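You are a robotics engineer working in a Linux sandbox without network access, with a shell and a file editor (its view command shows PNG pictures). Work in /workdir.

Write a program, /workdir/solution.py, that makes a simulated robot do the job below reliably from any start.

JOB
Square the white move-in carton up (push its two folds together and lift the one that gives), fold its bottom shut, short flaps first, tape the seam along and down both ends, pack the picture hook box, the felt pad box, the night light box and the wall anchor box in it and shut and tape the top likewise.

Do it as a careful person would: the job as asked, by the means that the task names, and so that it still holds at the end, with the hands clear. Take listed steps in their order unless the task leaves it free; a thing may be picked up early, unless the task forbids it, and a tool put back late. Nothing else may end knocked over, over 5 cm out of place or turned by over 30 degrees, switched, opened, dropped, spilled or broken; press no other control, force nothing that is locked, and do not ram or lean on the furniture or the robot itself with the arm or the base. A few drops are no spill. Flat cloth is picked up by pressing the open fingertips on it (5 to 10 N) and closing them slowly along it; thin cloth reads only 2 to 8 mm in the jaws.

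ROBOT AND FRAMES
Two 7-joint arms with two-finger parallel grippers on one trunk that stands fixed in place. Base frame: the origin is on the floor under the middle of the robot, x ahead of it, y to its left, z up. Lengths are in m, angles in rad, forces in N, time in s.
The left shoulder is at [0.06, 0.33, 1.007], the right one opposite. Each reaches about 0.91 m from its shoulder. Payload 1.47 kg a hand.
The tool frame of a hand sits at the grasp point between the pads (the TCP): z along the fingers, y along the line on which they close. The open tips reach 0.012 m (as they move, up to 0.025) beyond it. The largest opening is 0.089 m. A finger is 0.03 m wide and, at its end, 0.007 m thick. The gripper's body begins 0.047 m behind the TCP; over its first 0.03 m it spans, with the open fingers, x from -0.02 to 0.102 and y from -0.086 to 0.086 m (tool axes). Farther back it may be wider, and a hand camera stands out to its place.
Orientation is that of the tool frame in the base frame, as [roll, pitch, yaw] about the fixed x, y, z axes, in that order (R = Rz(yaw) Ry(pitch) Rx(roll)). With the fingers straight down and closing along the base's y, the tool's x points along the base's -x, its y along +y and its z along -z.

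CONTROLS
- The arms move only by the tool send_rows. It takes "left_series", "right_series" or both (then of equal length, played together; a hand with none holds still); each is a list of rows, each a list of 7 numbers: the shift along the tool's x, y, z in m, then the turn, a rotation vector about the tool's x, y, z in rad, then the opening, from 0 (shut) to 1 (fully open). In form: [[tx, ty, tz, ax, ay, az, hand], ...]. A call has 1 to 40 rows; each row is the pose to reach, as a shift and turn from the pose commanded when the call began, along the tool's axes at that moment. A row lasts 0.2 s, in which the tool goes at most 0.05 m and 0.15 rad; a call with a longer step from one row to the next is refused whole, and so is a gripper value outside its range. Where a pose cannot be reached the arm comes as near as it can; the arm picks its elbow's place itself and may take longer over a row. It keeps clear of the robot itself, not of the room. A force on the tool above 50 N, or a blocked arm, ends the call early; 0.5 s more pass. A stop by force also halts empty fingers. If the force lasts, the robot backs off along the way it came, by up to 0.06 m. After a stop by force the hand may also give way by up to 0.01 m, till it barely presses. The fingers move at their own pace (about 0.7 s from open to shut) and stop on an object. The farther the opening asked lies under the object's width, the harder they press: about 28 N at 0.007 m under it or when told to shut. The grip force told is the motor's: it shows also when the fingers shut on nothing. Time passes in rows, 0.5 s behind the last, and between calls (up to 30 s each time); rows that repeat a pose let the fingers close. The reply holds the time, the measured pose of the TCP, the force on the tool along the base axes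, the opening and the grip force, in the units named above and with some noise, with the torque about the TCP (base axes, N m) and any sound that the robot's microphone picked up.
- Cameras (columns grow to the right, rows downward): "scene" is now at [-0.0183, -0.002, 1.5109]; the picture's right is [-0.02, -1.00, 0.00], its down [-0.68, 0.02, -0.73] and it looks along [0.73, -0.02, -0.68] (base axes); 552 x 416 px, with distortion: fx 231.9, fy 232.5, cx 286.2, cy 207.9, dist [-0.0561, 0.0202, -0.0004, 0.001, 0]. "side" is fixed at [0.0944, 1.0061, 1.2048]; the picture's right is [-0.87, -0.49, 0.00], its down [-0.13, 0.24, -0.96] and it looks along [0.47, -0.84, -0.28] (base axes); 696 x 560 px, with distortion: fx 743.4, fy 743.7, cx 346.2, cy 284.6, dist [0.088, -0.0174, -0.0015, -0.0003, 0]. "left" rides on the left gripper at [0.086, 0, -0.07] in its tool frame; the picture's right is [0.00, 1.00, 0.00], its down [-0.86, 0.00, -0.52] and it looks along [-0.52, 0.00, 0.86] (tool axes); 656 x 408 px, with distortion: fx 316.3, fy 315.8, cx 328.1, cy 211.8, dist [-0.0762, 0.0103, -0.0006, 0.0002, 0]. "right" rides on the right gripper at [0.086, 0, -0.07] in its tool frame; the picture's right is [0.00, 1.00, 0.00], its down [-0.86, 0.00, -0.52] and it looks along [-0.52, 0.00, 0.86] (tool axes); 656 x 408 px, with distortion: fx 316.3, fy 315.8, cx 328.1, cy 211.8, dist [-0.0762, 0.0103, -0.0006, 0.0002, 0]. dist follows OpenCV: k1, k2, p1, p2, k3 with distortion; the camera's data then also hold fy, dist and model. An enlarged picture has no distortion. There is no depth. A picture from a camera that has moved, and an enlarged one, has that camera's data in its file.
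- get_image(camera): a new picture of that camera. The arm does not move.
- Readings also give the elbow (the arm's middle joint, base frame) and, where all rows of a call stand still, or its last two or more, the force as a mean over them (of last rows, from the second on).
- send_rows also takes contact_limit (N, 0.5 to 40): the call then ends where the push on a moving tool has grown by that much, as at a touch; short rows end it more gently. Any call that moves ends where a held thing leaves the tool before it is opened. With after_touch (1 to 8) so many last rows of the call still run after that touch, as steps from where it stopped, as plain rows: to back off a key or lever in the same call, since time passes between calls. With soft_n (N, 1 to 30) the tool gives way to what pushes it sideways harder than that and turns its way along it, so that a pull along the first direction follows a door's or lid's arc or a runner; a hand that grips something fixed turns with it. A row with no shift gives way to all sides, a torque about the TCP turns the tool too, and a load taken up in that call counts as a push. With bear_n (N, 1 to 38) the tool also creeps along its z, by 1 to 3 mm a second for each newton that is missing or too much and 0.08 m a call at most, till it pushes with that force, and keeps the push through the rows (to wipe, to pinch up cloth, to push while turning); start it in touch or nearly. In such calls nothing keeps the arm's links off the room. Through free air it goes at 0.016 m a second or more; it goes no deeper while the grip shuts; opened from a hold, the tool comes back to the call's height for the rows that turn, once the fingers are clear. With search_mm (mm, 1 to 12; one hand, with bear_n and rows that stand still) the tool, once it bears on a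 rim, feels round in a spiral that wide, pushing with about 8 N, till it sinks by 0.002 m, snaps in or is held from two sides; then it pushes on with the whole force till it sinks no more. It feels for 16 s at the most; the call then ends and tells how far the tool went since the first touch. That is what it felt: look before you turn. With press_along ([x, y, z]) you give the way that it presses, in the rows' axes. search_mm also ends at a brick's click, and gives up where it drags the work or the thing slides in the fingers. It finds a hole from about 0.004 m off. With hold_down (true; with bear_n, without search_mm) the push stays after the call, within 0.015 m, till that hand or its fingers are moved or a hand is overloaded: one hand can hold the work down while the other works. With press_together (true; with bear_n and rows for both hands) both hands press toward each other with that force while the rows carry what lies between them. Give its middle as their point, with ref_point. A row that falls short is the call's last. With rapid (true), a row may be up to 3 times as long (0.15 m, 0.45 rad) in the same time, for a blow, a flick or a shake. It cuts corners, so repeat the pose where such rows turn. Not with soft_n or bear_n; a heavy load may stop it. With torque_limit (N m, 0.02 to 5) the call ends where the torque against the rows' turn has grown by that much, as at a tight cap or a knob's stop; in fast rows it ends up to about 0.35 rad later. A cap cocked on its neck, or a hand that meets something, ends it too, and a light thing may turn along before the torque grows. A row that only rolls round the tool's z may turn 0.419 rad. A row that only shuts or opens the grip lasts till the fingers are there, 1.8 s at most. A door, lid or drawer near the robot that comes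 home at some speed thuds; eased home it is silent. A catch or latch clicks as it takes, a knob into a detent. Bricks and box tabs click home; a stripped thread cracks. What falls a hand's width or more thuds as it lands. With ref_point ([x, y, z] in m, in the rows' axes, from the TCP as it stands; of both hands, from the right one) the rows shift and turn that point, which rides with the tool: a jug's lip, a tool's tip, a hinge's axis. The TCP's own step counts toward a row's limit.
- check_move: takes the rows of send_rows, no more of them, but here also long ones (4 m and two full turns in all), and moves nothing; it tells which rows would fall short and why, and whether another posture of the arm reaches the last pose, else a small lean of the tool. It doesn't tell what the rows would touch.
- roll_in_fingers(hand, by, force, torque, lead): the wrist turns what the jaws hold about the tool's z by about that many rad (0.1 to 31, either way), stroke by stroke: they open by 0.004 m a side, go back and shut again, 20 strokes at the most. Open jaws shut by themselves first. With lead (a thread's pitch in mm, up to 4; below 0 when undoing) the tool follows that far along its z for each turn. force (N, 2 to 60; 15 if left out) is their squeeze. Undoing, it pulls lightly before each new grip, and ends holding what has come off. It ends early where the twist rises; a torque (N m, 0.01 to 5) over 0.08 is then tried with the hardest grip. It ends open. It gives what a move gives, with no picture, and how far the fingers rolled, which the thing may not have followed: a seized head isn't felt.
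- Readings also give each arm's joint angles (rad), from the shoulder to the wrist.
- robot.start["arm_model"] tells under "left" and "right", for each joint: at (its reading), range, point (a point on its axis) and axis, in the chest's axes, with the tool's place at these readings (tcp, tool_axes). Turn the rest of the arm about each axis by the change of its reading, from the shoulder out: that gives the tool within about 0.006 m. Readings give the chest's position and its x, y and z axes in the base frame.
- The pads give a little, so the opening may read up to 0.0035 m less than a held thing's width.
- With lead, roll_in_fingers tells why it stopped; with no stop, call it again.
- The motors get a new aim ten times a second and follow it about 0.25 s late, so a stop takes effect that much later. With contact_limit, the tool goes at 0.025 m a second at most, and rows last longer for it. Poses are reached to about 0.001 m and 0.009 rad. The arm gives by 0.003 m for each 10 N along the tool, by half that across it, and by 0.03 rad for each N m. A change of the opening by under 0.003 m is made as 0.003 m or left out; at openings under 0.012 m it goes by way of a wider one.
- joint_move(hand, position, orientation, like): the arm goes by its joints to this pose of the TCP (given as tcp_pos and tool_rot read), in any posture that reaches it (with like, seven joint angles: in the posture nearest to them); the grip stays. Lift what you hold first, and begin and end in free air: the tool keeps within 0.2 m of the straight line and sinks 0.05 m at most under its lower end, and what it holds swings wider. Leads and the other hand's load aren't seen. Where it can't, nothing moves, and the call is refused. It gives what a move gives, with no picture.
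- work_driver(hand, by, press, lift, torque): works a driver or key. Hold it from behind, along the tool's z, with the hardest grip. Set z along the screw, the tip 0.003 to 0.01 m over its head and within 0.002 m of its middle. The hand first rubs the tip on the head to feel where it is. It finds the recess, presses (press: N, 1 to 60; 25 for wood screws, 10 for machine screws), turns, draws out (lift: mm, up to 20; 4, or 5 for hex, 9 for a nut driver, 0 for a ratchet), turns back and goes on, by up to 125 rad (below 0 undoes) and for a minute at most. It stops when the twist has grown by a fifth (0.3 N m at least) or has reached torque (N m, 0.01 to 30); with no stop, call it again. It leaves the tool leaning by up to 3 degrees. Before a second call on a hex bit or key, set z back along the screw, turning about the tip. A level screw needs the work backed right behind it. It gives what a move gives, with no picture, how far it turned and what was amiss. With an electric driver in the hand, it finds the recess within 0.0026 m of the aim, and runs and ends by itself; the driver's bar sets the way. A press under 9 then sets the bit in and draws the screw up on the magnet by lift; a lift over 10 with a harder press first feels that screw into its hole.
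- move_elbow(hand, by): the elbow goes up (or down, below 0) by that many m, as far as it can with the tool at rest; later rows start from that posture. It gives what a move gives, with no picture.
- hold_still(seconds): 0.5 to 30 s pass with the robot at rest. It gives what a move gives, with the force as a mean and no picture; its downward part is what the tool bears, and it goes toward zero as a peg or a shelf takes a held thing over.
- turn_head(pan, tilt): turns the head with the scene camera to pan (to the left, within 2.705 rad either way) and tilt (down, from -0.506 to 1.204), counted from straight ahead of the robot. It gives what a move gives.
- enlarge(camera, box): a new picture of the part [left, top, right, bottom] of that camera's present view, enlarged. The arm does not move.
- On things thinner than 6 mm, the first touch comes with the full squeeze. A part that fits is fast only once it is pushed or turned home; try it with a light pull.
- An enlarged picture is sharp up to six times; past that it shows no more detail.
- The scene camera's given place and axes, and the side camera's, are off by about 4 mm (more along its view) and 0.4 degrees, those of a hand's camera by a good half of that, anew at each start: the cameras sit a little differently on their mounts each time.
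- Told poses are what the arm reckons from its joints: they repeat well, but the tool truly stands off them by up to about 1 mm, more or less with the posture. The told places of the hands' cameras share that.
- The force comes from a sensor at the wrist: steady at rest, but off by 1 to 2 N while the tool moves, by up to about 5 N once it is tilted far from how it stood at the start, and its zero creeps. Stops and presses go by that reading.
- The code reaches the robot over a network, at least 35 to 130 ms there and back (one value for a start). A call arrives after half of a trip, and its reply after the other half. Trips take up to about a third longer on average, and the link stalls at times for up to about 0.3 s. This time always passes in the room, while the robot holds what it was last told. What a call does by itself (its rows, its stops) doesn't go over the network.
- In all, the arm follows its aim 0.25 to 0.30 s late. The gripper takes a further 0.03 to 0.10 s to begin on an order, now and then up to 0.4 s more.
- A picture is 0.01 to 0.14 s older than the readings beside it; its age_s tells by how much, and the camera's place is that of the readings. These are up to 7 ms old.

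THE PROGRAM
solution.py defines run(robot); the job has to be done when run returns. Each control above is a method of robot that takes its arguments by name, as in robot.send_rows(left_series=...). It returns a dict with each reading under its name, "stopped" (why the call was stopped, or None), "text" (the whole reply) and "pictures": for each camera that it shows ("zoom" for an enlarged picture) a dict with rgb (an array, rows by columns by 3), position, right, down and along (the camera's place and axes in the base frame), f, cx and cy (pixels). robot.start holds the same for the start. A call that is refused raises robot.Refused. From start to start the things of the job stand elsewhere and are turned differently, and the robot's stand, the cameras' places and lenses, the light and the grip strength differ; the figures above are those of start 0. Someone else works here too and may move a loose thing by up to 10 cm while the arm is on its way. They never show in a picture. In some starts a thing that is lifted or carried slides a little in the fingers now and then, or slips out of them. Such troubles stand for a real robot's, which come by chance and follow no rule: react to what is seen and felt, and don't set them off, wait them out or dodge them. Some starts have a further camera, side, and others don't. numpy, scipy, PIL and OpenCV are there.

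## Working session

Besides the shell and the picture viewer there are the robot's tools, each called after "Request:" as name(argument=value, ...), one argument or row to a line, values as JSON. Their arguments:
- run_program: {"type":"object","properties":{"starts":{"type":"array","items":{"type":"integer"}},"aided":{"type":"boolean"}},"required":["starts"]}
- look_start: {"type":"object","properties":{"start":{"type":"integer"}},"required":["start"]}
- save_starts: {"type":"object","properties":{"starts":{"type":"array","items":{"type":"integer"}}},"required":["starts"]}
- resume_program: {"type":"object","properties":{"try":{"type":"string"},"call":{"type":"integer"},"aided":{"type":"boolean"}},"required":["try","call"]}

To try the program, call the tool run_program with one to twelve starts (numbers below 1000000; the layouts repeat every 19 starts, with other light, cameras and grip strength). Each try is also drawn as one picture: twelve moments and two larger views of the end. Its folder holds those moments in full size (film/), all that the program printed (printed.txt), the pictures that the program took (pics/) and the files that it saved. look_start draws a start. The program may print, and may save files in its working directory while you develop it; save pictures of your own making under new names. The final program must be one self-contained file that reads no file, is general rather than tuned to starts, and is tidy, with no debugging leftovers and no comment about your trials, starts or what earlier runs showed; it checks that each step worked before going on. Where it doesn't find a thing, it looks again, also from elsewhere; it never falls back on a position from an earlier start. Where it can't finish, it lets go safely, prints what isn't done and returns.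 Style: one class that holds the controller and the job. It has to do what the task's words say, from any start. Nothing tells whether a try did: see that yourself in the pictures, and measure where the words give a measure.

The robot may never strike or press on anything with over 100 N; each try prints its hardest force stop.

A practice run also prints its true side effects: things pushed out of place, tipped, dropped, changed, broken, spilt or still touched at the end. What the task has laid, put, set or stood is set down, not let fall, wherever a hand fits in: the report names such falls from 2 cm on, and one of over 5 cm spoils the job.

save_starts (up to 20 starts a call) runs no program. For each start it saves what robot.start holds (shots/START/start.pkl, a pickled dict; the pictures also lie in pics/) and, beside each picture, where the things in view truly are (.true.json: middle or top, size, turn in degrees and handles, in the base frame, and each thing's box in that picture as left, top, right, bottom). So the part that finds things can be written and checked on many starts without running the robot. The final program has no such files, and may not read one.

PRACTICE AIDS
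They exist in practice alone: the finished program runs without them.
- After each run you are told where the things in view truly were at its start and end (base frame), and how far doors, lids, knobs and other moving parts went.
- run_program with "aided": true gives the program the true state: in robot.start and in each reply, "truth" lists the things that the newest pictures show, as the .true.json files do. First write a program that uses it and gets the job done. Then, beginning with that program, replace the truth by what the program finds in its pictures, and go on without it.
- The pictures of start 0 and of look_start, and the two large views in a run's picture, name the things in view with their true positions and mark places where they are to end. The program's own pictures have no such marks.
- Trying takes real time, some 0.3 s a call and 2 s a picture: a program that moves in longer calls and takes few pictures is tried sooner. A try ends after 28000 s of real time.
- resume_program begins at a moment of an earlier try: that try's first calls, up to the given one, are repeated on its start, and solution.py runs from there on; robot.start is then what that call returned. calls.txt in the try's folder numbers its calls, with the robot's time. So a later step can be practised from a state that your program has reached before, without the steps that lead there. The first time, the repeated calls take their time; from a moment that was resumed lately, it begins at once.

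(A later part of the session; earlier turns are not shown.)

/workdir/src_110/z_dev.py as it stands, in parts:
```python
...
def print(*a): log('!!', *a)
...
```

View /workdir/v/a.png

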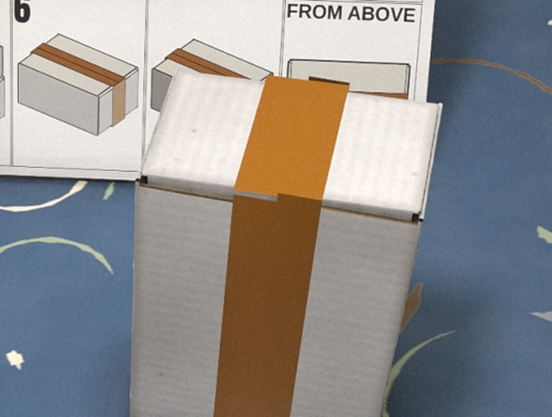

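Request:
run_program(
  starts=[207,208,209,210,211,212,213,214,215,216],
)

```text
start 207: the program ran to its end; ended at 932 s after 466 calls; force stops 0; side effects: none; picture: runs/115_start207/film.png
truly, at the start (base frame, m): white move-in carton middle [0.552, -0.173, 0.742], turned -69.0 degrees; picture hook box middle [0.616, 0.187, 0.766], turned 106.0 degrees; white move-in carton inside top [0.511, -0.188, 0.818], turned -69.0 degrees; felt pad box middle [0.584, 0.299, 0.763], turned 106.0 degrees; night light box middle [0.52, 0.16, 0.768], turned 106.0 degrees; wall anchor box middle [0.488, 0.271, 0.765], turned 106.0 degrees; spares board middle [0.552, 0.229, 0.744], turned 106.0 degrees; white move-in carton left bottom flap middle [0.46, -0.17, 0.748], turned to 0.0 degrees (shut 90.0, open 0.0); white move-in carton front bottom flap middle [0.469, -0.204, 0.742], turned to 0.0 degrees (shut 90.0, open 0.0); white move-in carton left wall middle [0.54, -0.14, 0.748], turned to 2.0 degrees (shut 90.0, open 0.0); white move-in carton back bottom flap middle [0.522, -0.344, 0.751], turned to 0.0 degrees (shut 90.0, open 0.0); white move-in carton left top flap middle [0.619, -0.11, 0.748], turned to 0.0 degrees (shut 90.0, open 0.0); white move-in carton back wall middle [0.605, -0.313, 0.751], turned to 178.0 degrees (shut 90.0, open 0.0); white move-in carton front top flap middle [0.635, -0.141, 0.742], turned to 0.0 degrees (shut 90.0, open 0.0); white move-in carton back top flap middle [0.688, -0.282, 0.751], turned to 0.0 degrees (shut 90.0, open 0.0); white move-in carton right top flap middle [0.697, -0.316, 0.744], turned to -0.0 degrees (shut 90.0, open 0.0)
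truly, at the end (base frame, m): white move-in carton middle [0.585, -0.196, 0.792], turned 162.0 degrees; picture hook box middle [0.648, -0.154, 0.764], turned 73.0 degrees; white move-in carton inside top [0.608, -0.123, 0.748], turned 162.0 degrees; felt pad box middle [0.583, -0.135, 0.76], turned 73.0 degrees; night light box middle [0.655, -0.157, 0.8], turned 73.0 degrees; wall anchor box middle [0.584, -0.137, 0.79], turned 73.0 degrees; red tape gun middle [0.601, -0.532, 0.769], turned 19.0 degrees
truly, parts that move: white move-in carton left bottom flap turns from 90 (shut) to 0 (open) degrees: 0 at the start, 0 to 153.2 on the way, 89.7 at the end; white move-in carton front bottom flap turns from 90 (shut) to 0 (open) degrees: 0 at the start, -0.1 to 90.4 on the way, 90 at the end; white move-in carton left wall turns from 90 (shut) to 0 (open) degrees: 2 at the start, 2 to 135 on the way, 88.1 at the end; white move-in carton back bottom flap turns from 90 (shut) to 0 (open) degrees: 0 at the start, -1.5 to 90.4 on the way, 90 at the end; white move-in carton left top flap turns from 90 (shut) to 0 (open) degrees: 0 at the start, 0 to 104.7 on the way, 90 at the end; white move-in carton back wall turns from 90 (shut) to 0 (open) degrees: 178 at the start, 45 to 178 on the way, 91.9 at the end; white move-in carton front top flap turns from 90 (shut) to 0 (open) degrees: 0 at the start, -107.8 to 90.3 on the way, 90.2 at the end; white move-in carton back top flap turns from 90 (shut) to 0 (open) degrees: 0 at the start, -59.6 to 90.9 on the way, 90.3 at the end
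The carton is packed and taped.

start 208: the program ran to its end; ended at 911 s after 456 calls; force stops 0; side effects: none; picture: runs/115_start208/film.png
truly, at the start (base frame, m): white move-in carton middle [0.668, -0.175, 0.742], turned -83.0 degrees; picture hook box middle [0.608, 0.135, 0.766], turned -51.0 degrees; white move-in carton inside top [0.624, -0.18, 0.818], turned -83.0 degrees; felt pad box middle [0.681, 0.045, 0.763], turned -51.0 degrees; night light box middle [0.686, 0.198, 0.768], turned -51.0 degrees; wall anchor box middle [0.759, 0.108, 0.765], turned -51.0 degrees; white move-in carton left bottom flap middle [0.58, -0.15, 0.748], turned to 0.0 degrees (shut 90.0, open 0.0); white move-in carton front bottom flap middle [0.58, -0.186, 0.742], turned to 0.0 degrees (shut 90.0, open 0.0); white move-in carton back bottom flap middle [0.599, -0.334, 0.751], turned to 0.0 degrees (shut 90.0, open 0.0); white move-in carton right bottom flap middle [0.608, -0.369, 0.744], turned to -0.0 degrees (shut 90.0, open 0.0); white move-in carton left wall middle [0.664, -0.14, 0.748], turned to 2.0 degrees (shut 90.0, open 0.0); spares board middle [0.684, 0.121, 0.744], turned -51.0 degrees; white move-in carton back wall middle [0.687, -0.323, 0.751], turned to 178.0 degrees (shut 90.0, open 0.0); white move-in carton left top flap middle [0.748, -0.129, 0.748], turned to 0.0 degrees (shut 90.0, open 0.0)
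truly, at the end (base frame, m): white move-in carton middle [0.614, -0.239, 0.792], turned 164.0 degrees; picture hook box middle [0.674, -0.199, 0.764], turned -106.0 degrees; white move-in carton inside top [0.635, -0.166, 0.748], turned 164.0 degrees; felt pad box middle [0.61, -0.179, 0.76], turned -106.0 degrees; night light box middle [0.68, -0.2, 0.8], turned -106.0 degrees; wall anchor box middle [0.613, -0.18, 0.79], turned -105.0 degrees
truly, parts that move: white move-in carton left bottom flap turns from 90 (shut) to 0 (open) degrees: 0 at the start, 0 to 153.5 on the way, 89.7 at the end; white move-in carton front bottom flap turns from 90 (shut) to 0 (open) degrees: 0 at the start, -0.1 to 90.4 on the way, 90 at the end; white move-in carton back bottom flap turns from 90 (shut) to 0 (open) degrees: 0 at the start, -1.5 to 90.4 on the way, 90 at the end; white move-in carton right bottom flap turns from 90 (shut) to 0 (open) degrees: -0 at the start, -0 to 151.8 on the way, 89.7 at the end; white move-in carton left wall turns from 90 (shut) to 0 (open) degrees: 2 at the start, 2 to 135 on the way, 87.6 at the end; white move-in carton back wall turns from 90 (shut) to 0 (open) degrees: 178 at the start, 45 to 178 on the way, 92.4 at the end; white move-in carton left top flap turns from 90 (shut) to 0 (open) degrees: 0 at the start, 0 to 104.7 on the way, 90 at the end; white move-in carton back top flap turns from 90 (shut) to 0 (open) degrees: 0 at the start, -58.9 to 90.8 on the way, 90.3 at the end
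The carton is packed and taped.

start 209: the program ran to its end; ended at 901 s after 466 calls; force stops 0; side effects: none; picture: runs/115_start209/film.png
truly, at the start (base frame, m): picture hook box middle [0.805, 0.281, 0.766], turned -172.0 degrees; white move-in carton inside top [0.645, -0.23, 0.818], turned -90.0 degrees; felt pad box middle [0.69, 0.264, 0.763], turned -172.0 degrees; night light box middle [0.82, 0.182, 0.768], turned -172.0 degrees; wall anchor box middle [0.705, 0.165, 0.765], turned -172.0 degrees; white move-in carton left bottom flap middle [0.605, -0.195, 0.748], turned to 0.0 degrees (shut 90.0, open 0.0); white move-in carton front bottom flap middle [0.601, -0.23, 0.742], turned to 0.0 degrees (shut 90.0, open 0.0); white move-in carton back bottom flap middle [0.601, -0.38, 0.751], turned to 0.0 degrees (shut 90.0, open 0.0); white move-in carton left wall middle [0.69, -0.195, 0.748], turned to 2.0 degrees (shut 90.0, open 0.0); white move-in carton right bottom flap middle [0.605, -0.415, 0.744], turned to -0.0 degrees (shut 90.0, open 0.0)
truly, at the end (base frame, m): white move-in carton middle [0.624, -0.21, 0.792], turned 163.0 degrees; picture hook box middle [0.684, -0.168, 0.764], turned 75.0 degrees; white move-in carton inside top [0.646, -0.136, 0.748], turned 163.0 degrees; felt pad box middle [0.618, -0.149, 0.76], turned 74.0 degrees; night light box middle [0.695, -0.168, 0.8], turned 75.0 degrees; wall anchor box middle [0.624, -0.146, 0.79], turned 74.0 degrees
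truly, parts that move: white move-in carton left bottom flap turns from 90 (shut) to 0 (open) degrees: 0 at the start, 0 to 158.9 on the way, 89.7 at the end; white move-in carton front bottom flap turns from 90 (shut) to 0 (open) degrees: 0 at the start, -0.5 to 90.3 on the way, 90 at the end; white move-in carton back bottom flap turns from 90 (shut) to 0 (open) degrees: 0 at the start, -1.5 to 90.4 on the way, 90 at the end; white move-in carton left wall turns from 90 (shut) to 0 (open) degrees: 2 at the start, 2 to 135 on the way, 88.1 at the end; white move-in carton right bottom flap turns from 90 (shut) to 0 (open) degrees: -0 at the start, -0 to 149.2 on the way, 89.7 at the end; white move-in carton back wall turns from 90 (shut) to 0 (open) degrees: 178 at the start, 45 to 178 on the way, 91.9 at the end; white move-in carton right wall turns from 90 (shut) to 0 (open) degrees: 2 at the start, 2 to 135 on the way, 88.1 at the end; white move-in carton back top flap turns from 90 (shut) to 0 (open) degrees: 0 at the start, -58.9 to 91 on the way, 90.3 at the end
The carton is packed and taped.

start 210: the program ran to its end; ended at 895 s after 473 calls; force stops 0; side effects: none; picture: runs/115_start210/film.png
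truly, at the start (base frame, m): picture hook box middle [0.652, 0.213, 0.766], turned -79.0 degrees; white move-in carton inside top [0.545, -0.23, 0.818], turned -90.0 degrees; felt pad box middle [0.674, 0.099, 0.763], turned -79.0 degrees; night light box middle [0.75, 0.233, 0.768], turned -79.0 degrees; wall anchor box middle [0.772, 0.119, 0.765], turned -79.0 degrees; white move-in carton back bottom flap middle [0.501, -0.38, 0.751], turned to 0.0 degrees (shut 90.0, open 0.0); white move-in carton front bottom flap middle [0.501, -0.23, 0.742], turned to 0.0 degrees (shut 90.0, open 0.0); white move-in carton back wall middle [0.59, -0.38, 0.751], turned to 178.0 degrees (shut 90.0, open 0.0); white move-in carton left bottom flap middle [0.505, -0.195, 0.748], turned to 0.0 degrees (shut 90.0, open 0.0); white move-in carton left wall middle [0.59, -0.195, 0.748], turned to 2.0 degrees (shut 90.0, open 0.0); white move-in carton right bottom flap middle [0.505, -0.415, 0.744], turned to -0.0 degrees (shut 90.0, open 0.0); white move-in carton right wall middle [0.59, -0.415, 0.744], turned to 2.0 degrees (shut 90.0, open 0.0); white move-in carton back top flap middle [0.679, -0.38, 0.751], turned to 0.0 degrees (shut 90.0, open 0.0); white move-in carton front top flap middle [0.679, -0.23, 0.742], turned to 0.0 degrees (shut 90.0, open 0.0); white move-in carton left top flap middle [0.675, -0.195, 0.748], turned to 0.0 degrees (shut 90.0, open 0.0); white move-in carton right top flap middle [0.675, -0.415, 0.744], turned to -0.0 degrees (shut 90.0, open 0.0)
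truly, at the end (base frame, m): white move-in carton middle [0.565, -0.195, 0.792], turned 154.0 degrees; picture hook box middle [0.63, -0.165, 0.764], turned -115.0 degrees; white move-in carton inside top [0.598, -0.126, 0.748], turned 154.0 degrees; felt pad box middle [0.569, -0.135, 0.76], turned -116.0 degrees; night light box middle [0.639, -0.167, 0.8], turned -114.0 degrees; wall anchor box middle [0.573, -0.135, 0.79], turned -116.0 degrees; red tape gun middle [0.616, -0.574, 0.769], turned 1.0 degrees
truly, parts that move: white move-in carton back bottom flap turns from 90 (shut) to 0 (open) degrees: 0 at the start, -1.5 to 90.4 on the way, 90 at the end; white move-in carton front bottom flap turns from 90 (shut) to 0 (open) degrees: 0 at the start, -0.5 to 90.4 on the way, 90 at the end; white move-in carton back wall turns from 90 (shut) to 0 (open) degrees: 178 at the start, 45 to 178 on the way, 92.4 at the end; white move-in carton left bottom flap turns from 90 (shut) to 0 (open) degrees: 0 at the start, 0 to 154.7 on the way, 89.7 at the end; white move-in carton left wall turns from 90 (shut) to 0 (open) degrees: 2 at the start, 2 to 135 on the way, 87.6 at the end; white move-in carton right bottom flap turns from 90 (shut) to 0 (open) degrees: -0 at the start, -0 to 152.5 on the way, 89.7 at the end; white move-in carton right wall turns from 90 (shut) to 0 (open) degrees: 2 at the start, 2 to 135 on the way, 87.6 at the end; white move-in carton back top flap turns from 90 (shut) to 0 (open) degrees: 0 at the start, -59.1 to 90.8 on the way, 90.3 at the end
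The carton is packed and taped.

start 211: the program ran to its end; ended at 905 s after 467 calls; force stops 0; side effects: none; picture: runs/115_start211/film.png
truly, at the start (base frame, m): white move-in carton middle [0.688, -0.151, 0.742], turned -96.0 degrees; picture hook box middle [0.672, 0.096, 0.766], turned 56.0 degrees; white move-in carton inside top [0.644, -0.146, 0.818], turned -96.0 degrees; felt pad box middle [0.738, 0.192, 0.763], turned 56.0 degrees; night light box middle [0.59, 0.153, 0.768], turned 56.0 degrees; wall anchor box middle [0.655, 0.248, 0.765], turned 56.0 degrees; white move-in carton back bottom flap middle [0.583, -0.29, 0.751], turned to 0.0 degrees (shut 90.0, open 0.0); white move-in carton front bottom flap middle [0.6, -0.141, 0.742], turned to 0.0 degrees (shut 90.0, open 0.0); white move-in carton left bottom flap middle [0.608, -0.106, 0.748], turned to 0.0 degrees (shut 90.0, open 0.0); white move-in carton right bottom flap middle [0.583, -0.325, 0.744], turned to -0.0 degrees (shut 90.0, open 0.0); white move-in carton back wall middle [0.671, -0.3, 0.751], turned to 178.0 degrees (shut 90.0, open 0.0); white move-in carton left wall middle [0.692, -0.116, 0.748], turned to 2.0 degrees (shut 90.0, open 0.0); white move-in carton back top flap middle [0.76, -0.31, 0.751], turned to 0.0 degrees (shut 90.0, open 0.0); white move-in carton left top flap middle [0.776, -0.125, 0.748], turned to 0.0 degrees (shut 90.0, open 0.0); white move-in carton front top flap middle [0.776, -0.161, 0.742], turned to 0.0 degrees (shut 90.0, open 0.0)
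truly, at the end (base frame, m): white move-in carton middle [0.614, -0.231, 0.792], turned 163.0 degrees; picture hook box middle [0.676, -0.191, 0.764], turned -107.0 degrees; white move-in carton inside top [0.636, -0.158, 0.748], turned 163.0 degrees; felt pad box middle [0.614, -0.167, 0.759], turned -106.0 degrees; night light box middle [0.682, -0.191, 0.8], turned 73.0 degrees; wall anchor box middle [0.61, -0.172, 0.79], turned -107.0 degrees
truly, parts that move: white move-in carton back bottom flap turns from 90 (shut) to 0 (open) degrees: 0 at the start, -1.5 to 90.4 on the way, 90 at the end; white move-in carton front bottom flap turns from 90 (shut) to 0 (open) degrees: 0 at the start, -0.1 to 90.4 on the way, 90 at the end; white move-in carton left bottom flap turns from 90 (shut) to 0 (open) degrees: 0 at the start, 0 to 152.7 on the way, 89.7 at the end; white move-in carton right bottom flap turns from 90 (shut) to 0 (open) degrees: -0 at the start, -0 to 151.1 on the way, 89.7 at the end; white move-in carton back wall turns from 90 (shut) to 0 (open) degrees: 178 at the start, 45 to 178 on the way, 91.8 at the end; white move-in carton left wall turns from 90 (shut) to 0 (open) degrees: 2 at the start, 2 to 135 on the way, 88.2 at the end; white move-in carton back top flap turns from 90 (shut) to 0 (open) degrees: 0 at the start, -59.5 to 91 on the way, 90.3 at the end; white move-in carton left top flap turns from 90 (shut) to 0 (open) degrees: 0 at the start, 0 to 104.7 on the way, 90 at the end
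The carton is packed and taped.

start 212: the program ran to its end; ended at 942 s after 484 calls; force stops 0; side effects: none; picture: runs/115_start212/film.png
truly, at the start (base frame, m): white move-in carton middle [0.597, -0.313, 0.742], turned -79.0 degrees; picture hook box middle [0.651, 0.128, 0.766], turned -91.0 degrees; white move-in carton inside top [0.553, -0.322, 0.818], turned -79.0 degrees; felt pad box middle [0.649, 0.012, 0.763], turned -91.0 degrees; night light box middle [0.751, 0.125, 0.768], turned -91.0 degrees; wall anchor box middle [0.749, 0.009, 0.765], turned -91.0 degrees; white move-in carton back bottom flap middle [0.538, -0.477, 0.751], turned to 0.0 degrees (shut 90.0, open 0.0); white move-in carton front bottom flap middle [0.509, -0.33, 0.742], turned to 0.0 degrees (shut 90.0, open 0.0); white move-in carton left bottom flap middle [0.507, -0.295, 0.748], turned to 0.0 degrees (shut 90.0, open 0.0); white move-in carton back wall middle [0.625, -0.46, 0.751], turned to 178.0 degrees (shut 90.0, open 0.0); white move-in carton left wall middle [0.59, -0.279, 0.748], turned to 2.0 degrees (shut 90.0, open 0.0); white move-in carton back top flap middle [0.712, -0.444, 0.751], turned to 0.0 degrees (shut 90.0, open 0.0); white move-in carton front top flap middle [0.684, -0.296, 0.742], turned to 0.0 degrees (shut 90.0, open 0.0); white move-in carton left top flap middle [0.673, -0.263, 0.748], turned to 0.0 degrees (shut 90.0, open 0.0); red tape gun middle [0.718, -0.627, 0.769], turned 14.0 degrees
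truly, at the end (base frame, m): white move-in carton middle [0.592, -0.269, 0.792], turned 166.0 degrees; picture hook box middle [0.654, -0.228, 0.764], turned -103.0 degrees; white move-in carton inside top [0.61, -0.194, 0.748], turned 166.0 degrees; felt pad box middle [0.585, -0.212, 0.76], turned -103.0 degrees; night light box middle [0.657, -0.228, 0.8], turned -103.0 degrees; wall anchor box middle [0.586, -0.213, 0.79], turned 77.0 degrees
truly, parts that move: white move-in carton back bottom flap turns from 90 (shut) to 0 (open) degrees: 0 at the start, -1.5 to 90.4 on the way, 90 at the end; white move-in carton front bottom flap turns from 90 (shut) to 0 (open) degrees: 0 at the start, -0.5 to 90.5 on the way, 90 at the end; white move-in carton left bottom flap turns from 90 (shut) to 0 (open) degrees: 0 at the start, 0 to 156.5 on the way, 89.7 at the end; white move-in carton back wall turns from 90 (shut) to 0 (open) degrees: 178 at the start, 45 to 178 on the way, 91.7 at the end; white move-in carton left wall turns from 90 (shut) to 0 (open) degrees: 2 at the start, 2 to 135 on the way, 88.3 at the end; white move-in carton back top flap turns from 90 (shut) to 0 (open) degrees: 0 at the start, -59.4 to 91 on the way, 90.3 at the end; white move-in carton front top flap turns from 90 (shut) to 0 (open) degrees: 0 at the start, -108.7 to 90.3 on the way, 90.2 at the end; white move-in carton left top flap turns from 90 (shut) to 0 (open) degrees: 0 at the start, 0 to 104.6 on the way, 90 at the end
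The carton is packed and taped.

start 213: the program ran to its end; ended at 959 s after 472 calls; force stops 0; side effects: none; picture: runs/115_start213/film.png
truly, at the start (base frame, m): white move-in carton middle [0.628, -0.256, 0.742], turned -120.0 degrees; picture hook box middle [0.729, 0.182, 0.766], turned 109.0 degrees; white move-in carton inside top [0.59, -0.234, 0.818], turned -120.0 degrees; felt pad box middle [0.691, 0.292, 0.763], turned 109.0 degrees; night light box middle [0.635, 0.149, 0.768], turned 109.0 degrees; wall anchor box middle [0.596, 0.258, 0.765], turned 109.0 degrees; white move-in carton back bottom flap middle [0.476, -0.342, 0.751], turned to 0.0 degrees (shut 90.0, open 0.0); white move-in carton front bottom flap middle [0.552, -0.212, 0.742], turned to 0.0 degrees (shut 90.0, open 0.0); white move-in carton left bottom flap middle [0.573, -0.183, 0.748], turned to 0.0 degrees (shut 90.0, open 0.0); white move-in carton right bottom flap middle [0.462, -0.374, 0.744], turned to -0.0 degrees (shut 90.0, open 0.0); white move-in carton back wall middle [0.553, -0.386, 0.751], turned to 178.0 degrees (shut 90.0, open 0.0); white move-in carton left wall middle [0.646, -0.226, 0.748], turned to 2.0 degrees (shut 90.0, open 0.0); white move-in carton back top flap middle [0.63, -0.431, 0.751], turned to 0.0 degrees (shut 90.0, open 0.0); white move-in carton left top flap middle [0.72, -0.269, 0.748], turned to 0.0 degrees (shut 90.0, open 0.0); white move-in carton front top flap middle [0.705, -0.301, 0.742], turned to 0.0 degrees (shut 90.0, open 0.0)
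truly, at the end (base frame, m): white move-in carton middle [0.596, -0.23, 0.792], turned 163.0 degrees; picture hook box middle [0.656, -0.187, 0.764], turned 72.0 degrees; white move-in carton inside top [0.619, -0.157, 0.748], turned 163.0 degrees; felt pad box middle [0.591, -0.167, 0.76], turned 73.0 degrees; night light box middle [0.663, -0.19, 0.8], turned 73.0 degrees; wall anchor box middle [0.594, -0.169, 0.79], turned 73.0 degrees; red tape gun middle [0.616, -0.573, 0.769], turned -14.0 degrees
truly, parts that move: white move-in carton back bottom flap turns from 90 (shut) to 0 (open) degrees: 0 at the start, -1.5 to 90.4 on the way, 90 at the end; white move-in carton front bottom flap turns from 90 (shut) to 0 (open) degrees: 0 at the start, 0 to 90.5 on the way, 90 at the end; white move-in carton left bottom flap turns from 90 (shut) to 0 (open) degrees: 0 at the start, 0 to 161.5 on the way, 89.7 at the end; white move-in carton right bottom flap turns from 90 (shut) to 0 (open) degrees: -0 at the start, -0 to 147.4 on the way, 89.7 at the end; white move-in carton back wall turns from 90 (shut) to 0 (open) degrees: 178 at the start, 45 to 178 on the way, 92.1 at the end; white move-in carton left wall turns from 90 (shut) to 0 (open) degrees: 2 at the start, 2 to 135 on the way, 87.9 at the end; white move-in carton back top flap turns from 90 (shut) to 0 (open) degrees: 0 at the start, -58.6 to 90.9 on the way, 90.3 at the end; white move-in carton left top flap turns from 90 (shut) to 0 (open) degrees: 0 at the start, 0 to 104.7 on the way, 90 at the end
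The carton is packed and taped.

start 214: the program ran to its end; ended at 984 s after 497 calls; force stops 0; side effects: none; picture: runs/115_start214/film.png
truly, at the start (base frame, m): white move-in carton middle [0.635, -0.15, 0.742], turned -87.0 degrees; picture hook box middle [0.794, 0.209, 0.766], turned -127.0 degrees; white move-in carton inside top [0.591, -0.152, 0.818], turned -87.0 degrees; felt pad box middle [0.724, 0.117, 0.763], turned -127.0 degrees; night light box middle [0.874, 0.149, 0.768], turned -127.0 degrees; wall anchor box middle [0.804, 0.056, 0.765], turned -127.0 degrees; white move-in carton front bottom flap middle [0.547, -0.154, 0.742], turned to 0.0 degrees (shut 90.0, open 0.0); white move-in carton left bottom flap middle [0.549, -0.119, 0.748], turned to 0.0 degrees (shut 90.0, open 0.0); white move-in carton back bottom flap middle [0.554, -0.304, 0.751], turned to 0.0 degrees (shut 90.0, open 0.0); white move-in carton right bottom flap middle [0.559, -0.339, 0.744], turned to -0.0 degrees (shut 90.0, open 0.0); white move-in carton left wall middle [0.634, -0.115, 0.748], turned to 2.0 degrees (shut 90.0, open 0.0); white move-in carton back wall middle [0.643, -0.3, 0.751], turned to 178.0 degrees (shut 90.0, open 0.0); white move-in carton right wall middle [0.644, -0.335, 0.744], turned to 2.0 degrees (shut 90.0, open 0.0); white move-in carton left top flap middle [0.718, -0.111, 0.748], turned to 0.0 degrees (shut 90.0, open 0.0); white move-in carton front top flap middle [0.724, -0.145, 0.742], turned to 0.0 degrees (shut 90.0, open 0.0); white move-in carton back top flap middle [0.731, -0.295, 0.751], turned to 0.0 degrees (shut 90.0, open 0.0)
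truly, at the end (base frame, m): white move-in carton middle [0.609, -0.228, 0.792], turned 163.0 degrees; picture hook box middle [0.675, -0.185, 0.764], turned 73.0 degrees; white move-in carton inside top [0.632, -0.155, 0.748], turned 163.0 degrees; felt pad box middle [0.607, -0.166, 0.76], turned 73.0 degrees; night light box middle [0.683, -0.186, 0.8], turned -106.0 degrees; wall anchor box middle [0.613, -0.168, 0.79], turned 72.0 degrees
truly, parts that move: white move-in carton front bottom flap turns from 90 (shut) to 0 (open) degrees: 0 at the start, -0.5 to 90.4 on the way, 90 at the end; white move-in carton left bottom flap turns from 90 (shut) to 0 (open) degrees: 0 at the start, 0 to 151.6 on the way, 89.7 at the end; white move-in carton back bottom flap turns from 90 (shut) to 0 (open) degrees: 0 at the start, -1.5 to 90.4 on the way, 90 at the end; white move-in carton right bottom flap turns from 90 (shut) to 0 (open) degrees: -0 at the start, -0 to 153.5 on the way, 89.7 at the end; white move-in carton left wall turns from 90 (shut) to 0 (open) degrees: 2 at the start, 2 to 135 on the way, 87.9 at the end; white move-in carton back wall turns from 90 (shut) to 0 (open) degrees: 178 at the start, 45 to 178 on the way, 92.1 at the end; white move-in carton right wall turns from 90 (shut) to 0 (open) degrees: 2 at the start, 2 to 135 on the way, 87.9 at the end; white move-in carton left top flap turns from 90 (shut) to 0 (open) degrees: 0 at the start, 0 to 104.6 on the way, 89.9 at the end
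The carton is packed and taped.

start 215: the program ran to its end; ended at 885 s after 452 calls; force stops 0; side effects: none; picture: runs/115_start215/film.png
truly, at the start (base frame, m): white move-in carton middle [0.666, -0.107, 0.742], turned -107.0 degrees; picture hook box middle [0.506, 0.244, 0.766], turned -17.0 degrees; white move-in carton inside top [0.624, -0.094, 0.818], turned -107.0 degrees; felt pad box middle [0.617, 0.21, 0.763], turned -17.0 degrees; night light box middle [0.536, 0.34, 0.768], turned -17.0 degrees; wall anchor box middle [0.647, 0.305, 0.765], turned -17.0 degrees; white move-in carton back bottom flap middle [0.537, -0.224, 0.751], turned to 0.0 degrees (shut 90.0, open 0.0); white move-in carton right bottom flap middle [0.531, -0.259, 0.744], turned to -0.0 degrees (shut 90.0, open 0.0); white move-in carton front bottom flap middle [0.581, -0.081, 0.742], turned to 0.0 degrees (shut 90.0, open 0.0); white move-in carton left bottom flap middle [0.595, -0.048, 0.748], turned to 0.0 degrees (shut 90.0, open 0.0); white move-in carton back wall middle [0.622, -0.25, 0.751], turned to 178.0 degrees (shut 90.0, open 0.0); white move-in carton left wall middle [0.677, -0.073, 0.748], turned to 2.0 degrees (shut 90.0, open 0.0); spares board middle [0.577, 0.275, 0.744], turned -17.0 degrees; white move-in carton back top flap middle [0.707, -0.276, 0.751], turned to 0.0 degrees (shut 90.0, open 0.0); white move-in carton front top flap middle [0.751, -0.133, 0.742], turned to 0.0 degrees (shut 90.0, open 0.0); white move-in carton left top flap middle [0.758, -0.098, 0.748], turned to 0.0 degrees (shut 90.0, open 0.0)
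truly, at the end (base frame, m): white move-in carton middle [0.616, -0.225, 0.792], turned 163.0 degrees; picture hook box middle [0.68, -0.187, 0.764], turned 73.0 degrees; white move-in carton inside top [0.638, -0.152, 0.748], turned 163.0 degrees; felt pad box middle [0.609, -0.165, 0.76], turned -106.0 degrees; night light box middle [0.68, -0.183, 0.8], turned -106.0 degrees; wall anchor box middle [0.613, -0.166, 0.79], turned -106.0 degrees; red tape gun middle [0.647, -0.516, 0.769], turned 21.0 degrees
truly, parts that move: white move-in carton back bottom flap turns from 90 (shut) to 0 (open) degrees: 0 at the start, -1.5 to 90.4 on the way, 90 at the end; white move-in carton right bottom flap turns from 90 (shut) to 0 (open) degrees: -0 at the start, -0 to 151 on the way, 89.7 at the end; white move-in carton front bottom flap turns from 90 (shut) to 0 (open) degrees: 0 at the start, -0.8 to 90.4 on the way, 90 at the end; white move-in carton left bottom flap turns from 90 (shut) to 0 (open) degrees: 0 at the start, 0 to 156.6 on the way, 89.7 at the end; white move-in carton back wall turns from 90 (shut) to 0 (open) degrees: 178 at the start, 45 to 178 on the way, 92.2 at the end; white move-in carton left wall turns from 90 (shut) to 0 (open) degrees: 2 at the start, 2 to 135 on the way, 87.8 at the end; white move-in carton back top flap turns from 90 (shut) to 0 (open) degrees: 0 at the start, -59 to 90.8 on the way, 90.3 at the end; white move-in carton front top flap turns from 90 (shut) to 0 (open) degrees: 0 at the start, -108.3 to 90.3 on the way, 90.2 at the end
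The carton is packed and taped.

start 216: the program ran to its end; ended at 924 s after 467 calls; force stops 0; side effects: none; picture: runs/115_start216/film.png
truly, at the start (base frame, m): white move-in carton middle [0.632, -0.18, 0.742], turned -96.0 degrees; picture hook box middle [0.693, 0.198, 0.766], turned 173.0 degrees; white move-in carton inside top [0.588, -0.175, 0.818], turned -96.0 degrees; felt pad box middle [0.577, 0.211, 0.763], turned 173.0 degrees; night light box middle [0.681, 0.099, 0.768], turned 173.0 degrees; wall anchor box middle [0.566, 0.112, 0.765], turned 173.0 degrees; white move-in carton left bottom flap middle [0.551, -0.136, 0.748], turned to 0.0 degrees (shut 90.0, open 0.0); white move-in carton front bottom flap middle [0.544, -0.171, 0.742], turned to 0.0 degrees (shut 90.0, open 0.0); white move-in carton back bottom flap middle [0.529, -0.32, 0.751], turned to 0.0 degrees (shut 90.0, open 0.0); white move-in carton left wall middle [0.636, -0.145, 0.748], turned to 2.0 degrees (shut 90.0, open 0.0); white move-in carton right bottom flap middle [0.53, -0.355, 0.744], turned to -0.0 degrees (shut 90.0, open 0.0); white move-in carton back wall middle [0.618, -0.329, 0.751], turned to 178.0 degrees (shut 90.0, open 0.0); spares board middle [0.629, 0.155, 0.744], turned 173.0 degrees; white move-in carton right wall middle [0.614, -0.364, 0.744], turned to 2.0 degrees (shut 90.0, open 0.0); white move-in carton left top flap middle [0.72, -0.153, 0.748], turned to 0.0 degrees (shut 90.0, open 0.0); white move-in carton front top flap middle [0.721, -0.188, 0.742], turned to 0.0 degrees (shut 90.0, open 0.0)
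truly, at the end (base frame, m): white move-in carton middle [0.607, -0.217, 0.792], turned 163.0 degrees; picture hook box middle [0.668, -0.174, 0.764], turned 73.0 degrees; white move-in carton inside top [0.629, -0.144, 0.748], turned 163.0 degrees; felt pad box middle [0.603, -0.153, 0.76], turned 74.0 degrees; night light box middle [0.677, -0.174, 0.8], turned 74.0 degrees; wall anchor box middle [0.606, -0.156, 0.79], turned -107.0 degrees; red tape gun middle [0.578, -0.521, 0.769], turned 0.0 degrees
truly, parts that move: white move-in carton left bottom flap turns from 90 (shut) to 0 (open) degrees: 0 at the start, 0 to 155.4 on the way, 89.7 at the end; white move-in carton front bottom flap turns from 90 (shut) to 0 (open) degrees: 0 at the start, -0.2 to 90.5 on the way, 90 at the end; white move-in carton back bottom flap turns from 90 (shut) to 0 (open) degrees: 0 at the start, -1.5 to 90.4 on the way, 90 at the end; white move-in carton left wall turns from 90 (shut) to 0 (open) degrees: 2 at the start, 2 to 135 on the way, 88.2 at the end; white move-in carton right bottom flap turns from 90 (shut) to 0 (open) degrees: -0 at the start, -0 to 149.8 on the way, 89.7 at the end; white move-in carton back wall turns from 90 (shut) to 0 (open) degrees: 178 at the start, 45 to 178 on the way, 91.8 at the end; white move-in carton right wall turns from 90 (shut) to 0 (open) degrees: 2 at the start, 2 to 135 on the way, 88.2 at the end; white move-in carton left top flap turns from 90 (shut) to 0 (open) degrees: 0 at the start, 0 to 104.7 on the way, 90 at the end
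The carton is packed and taped.
```

```bash
cd /workdir; cmp solution.py v/final_110.py && echo same; for d in runs/115_start*; do echo "$d: $(cat $d/printed.txt | tr '\n' '|')"; grep -i -E "out of reach|thud|stopped|left the tool|refused" $d/calls.txt | cut -c1-200 | head -5; done; ls runs/115_start207 runs/115_start207/film; head -5 runs/115_start207/calls.txt | cut -c1-250; cat mont.py; cat summ.py | head -40
```

```text
same
runs/115_start207: The carton is packed and taped.|
runs/115_start208: The carton is packed and taped.|
runs/115_start209: The carton is packed and taped.|
runs/115_start210: The carton is packed and taped.|
runs/115_start211: The carton is packed and taped.|
runs/115_start212: The carton is packed and taped.|
runs/115_start213: The carton is packed and taped.|
runs/115_start214: The carton is packed and taped.|
runs/115_start215: The carton is packed and taped.|
runs/115_start216: The carton is packed and taped.|
runs/115_start207:
calls.txt
film
film.png
pics
printed.txt
solution.py

runs/115_start207/film:
00_0s.png
01_28s.png
02_68s.png
03_101s.png
04_162s.png
05_237s.png
06_335s.png
07_475s.png
08_610s.png
09_695s.png
10_812s.png
11_932s.png
1 5.2 s send_rows
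2 7.7 s send_rows
3 9.8 s joint_move
4 12.0 s joint_move
5 13.2 s turn_head
import sys
from PIL import Image
def mont(files,out,cols,scale=1.0,crop=None):
    ims=[Image.open(f).convert('RGB') for f in files]
    if crop: ims=[i.crop(crop) for i in ims]
    ims=[i.resize((int(i.width*scale),int(i.height*scale)),Image.LANCZOS) for i in ims]
    w=max(i.width for i in ims);h=max(i.height for i in ims)
    rows=(len(ims)+cols-1)//cols
    M=Image.new('RGB',(w*cols,h*rows))
    for k,i in enumerate(ims): M.paste(i,((k%cols)*w,(k//cols)*h))
    M.save(out)
if __name__=='__main__':
    mont(sys.argv[4:],sys.argv[1],int(sys.argv[2]),float(sys.argv[3]))
import json,pickle,glob,os
for s in range(19):
    st=pickle.load(open(f'shots/{s}/start.pkl','rb'))
    if s==0:
        for k,v in st.items():
            if k!='pictures': print(k, v)
        print({k:list(v.keys()) for k,v in st['pictures'].items()})
    th={}
    for f in glob.glob(f'shots/{s}/pics/*.true.json'):
        for t in json.load(open(f))['things']:
            th[t['name']]=t
    print('---',s,list(st['pictures']), st['chest position'] if 'chest position' in st else '')
    for n,t in th.items():
        if 'flap' in n and 'front bottom' not in n and 'left bottom' not in n: continue
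        print('  ',n,{k:v for k,v in t.items() if k in('centre','size','yaw','foot_top_z','top','pivot','now','handles')})
```

```bash
cd /workdir; python3 - <<'E'
from PIL import Image
import glob
im=Image.open('runs/115_start207/film.png'); print(im.size)
print(Image.open(sorted(glob.glob('runs/115_start207/film/*'))[-1]).size)
E
python3 mont.py v/a.png 4 0.7 $(for d in runs/115_start*; do ls $d/pics/*zoom.png | tail -1; done)
python3 mont.py v/b.png 4 0.6 $(for d in runs/115_start*; do ls $d/film/*.png | tail -1; done)
for d in runs/115_start*; do echo $d $(awk '{print $4}' $d/calls.txt | sort | uniq -c | tr '\n' ' '); done; for d in runs/115_start*; do cmp $d/solution.py solution.py; done
```

```text
(1280, 1000)
(640, 400)
runs/115_start207 63 enlarge 25 get_image 7 hold_still 8 joint_move 362 send_rows 1 turn_head
runs/115_start208 62 enlarge 25 get_image 7 hold_still 5 joint_move 356 send_rows 1 turn_head
runs/115_start209 61 enlarge 25 get_image 7 hold_still 9 joint_move 363 send_rows 1 turn_head
runs/115_start210 63 enlarge 25 get_image 7 hold_still 7 joint_move 370 send_rows 1 turn_head
runs/115_start211 59 enlarge 25 get_image 7 hold_still 9 joint_move 366 send_rows 1 turn_head
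runs/115_start212 65 enlarge 27 get_image 7 hold_still 6 joint_move 378 send_rows 1 turn_head
runs/115_start213 65 enlarge 25 get_image 7 hold_still 7 joint_move 367 send_rows 1 turn_head
runs/115_start214 65 enlarge 29 get_image 7 hold_still 10 joint_move 385 send_rows 1 turn_head
runs/115_start215 59 enlarge 25 get_image 7 hold_still 7 joint_move 353 send_rows 1 turn_head
runs/115_start216 61 enlarge 25 get_image 7 hold_still 8 joint_move 365 send_rows 1 turn_head
```

View /workdir/v/a.png

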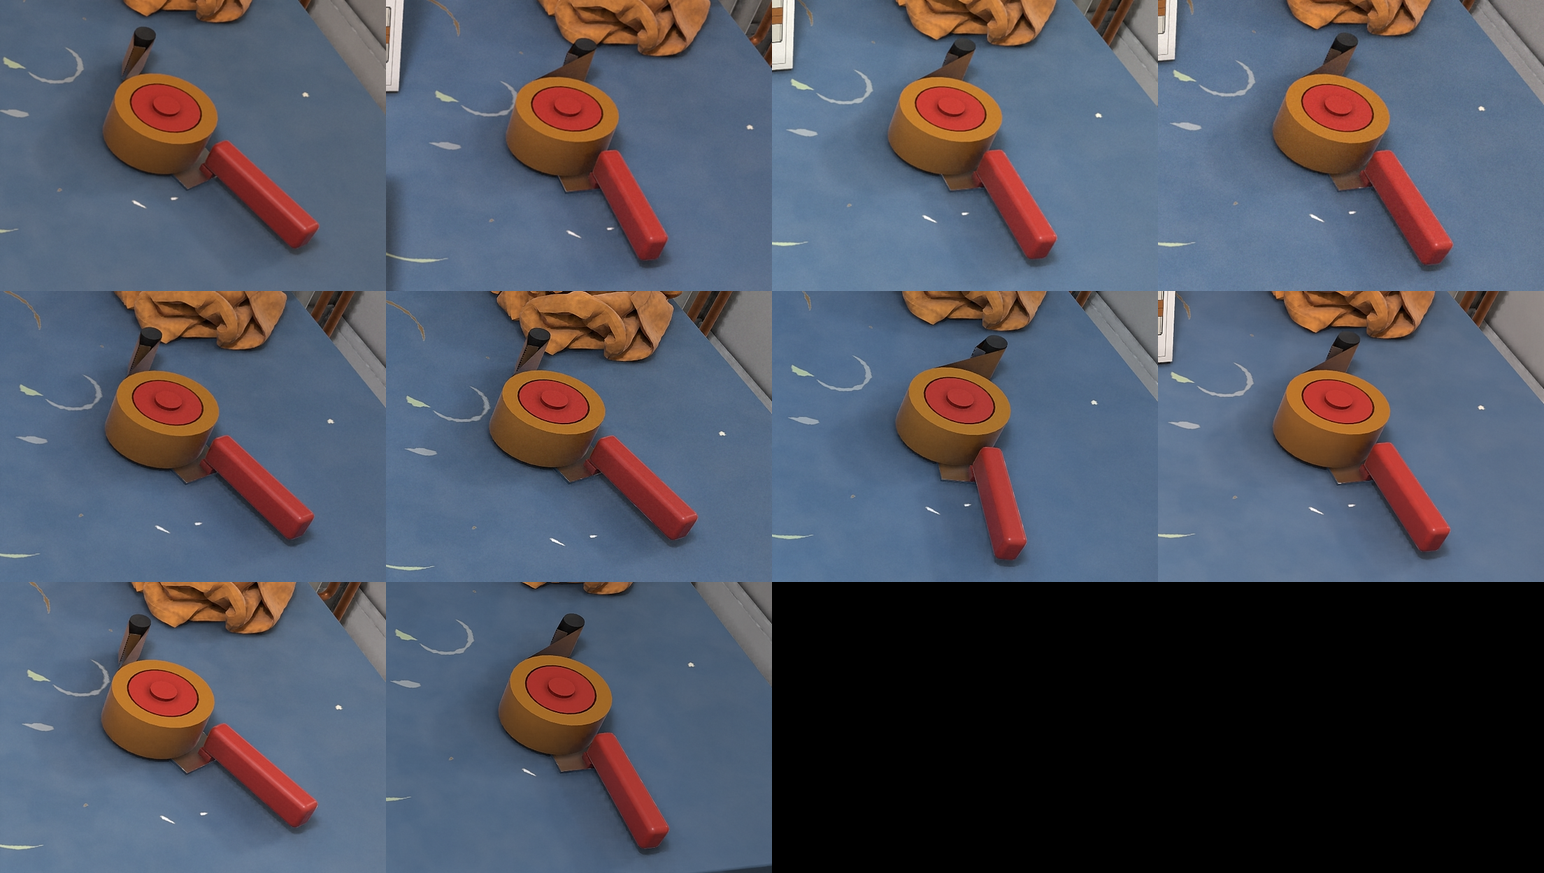

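View /workdir/v/b.png

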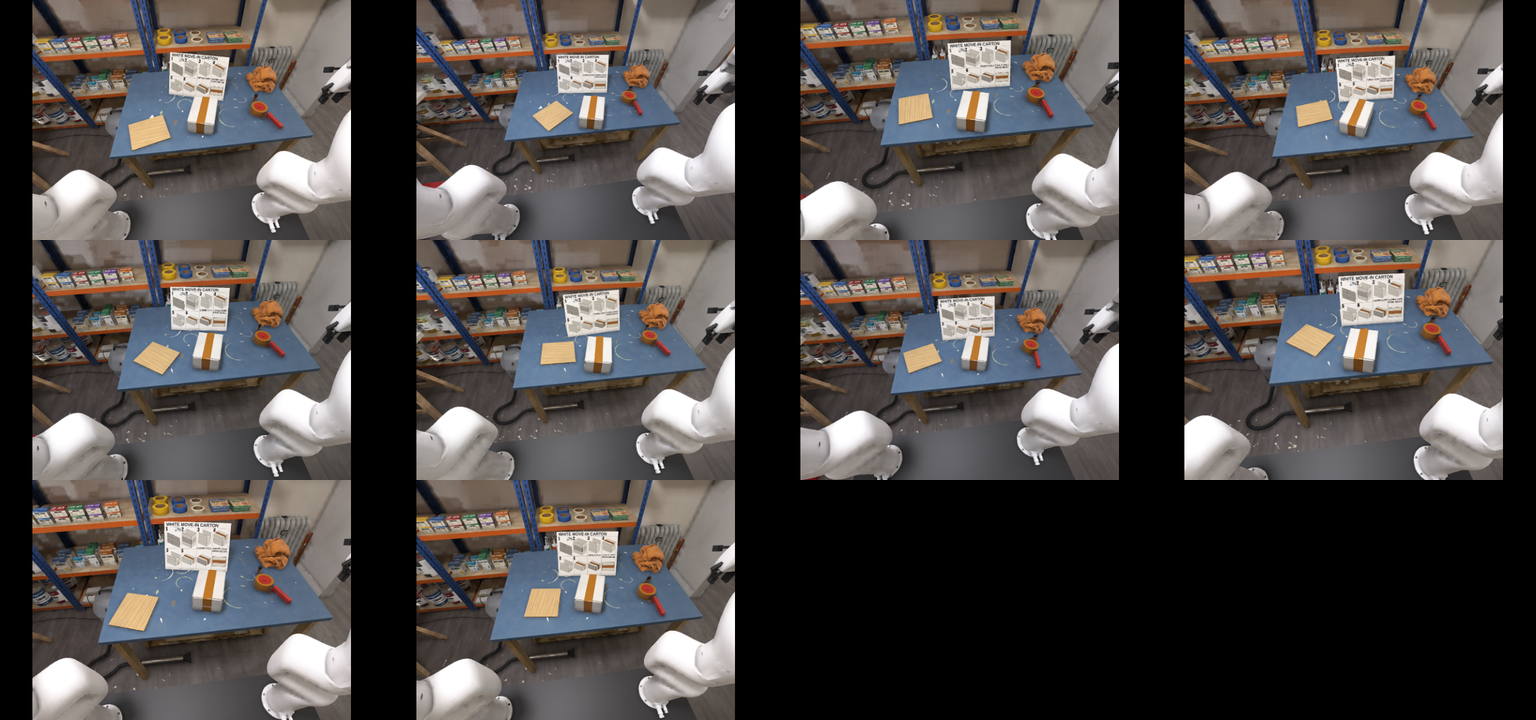

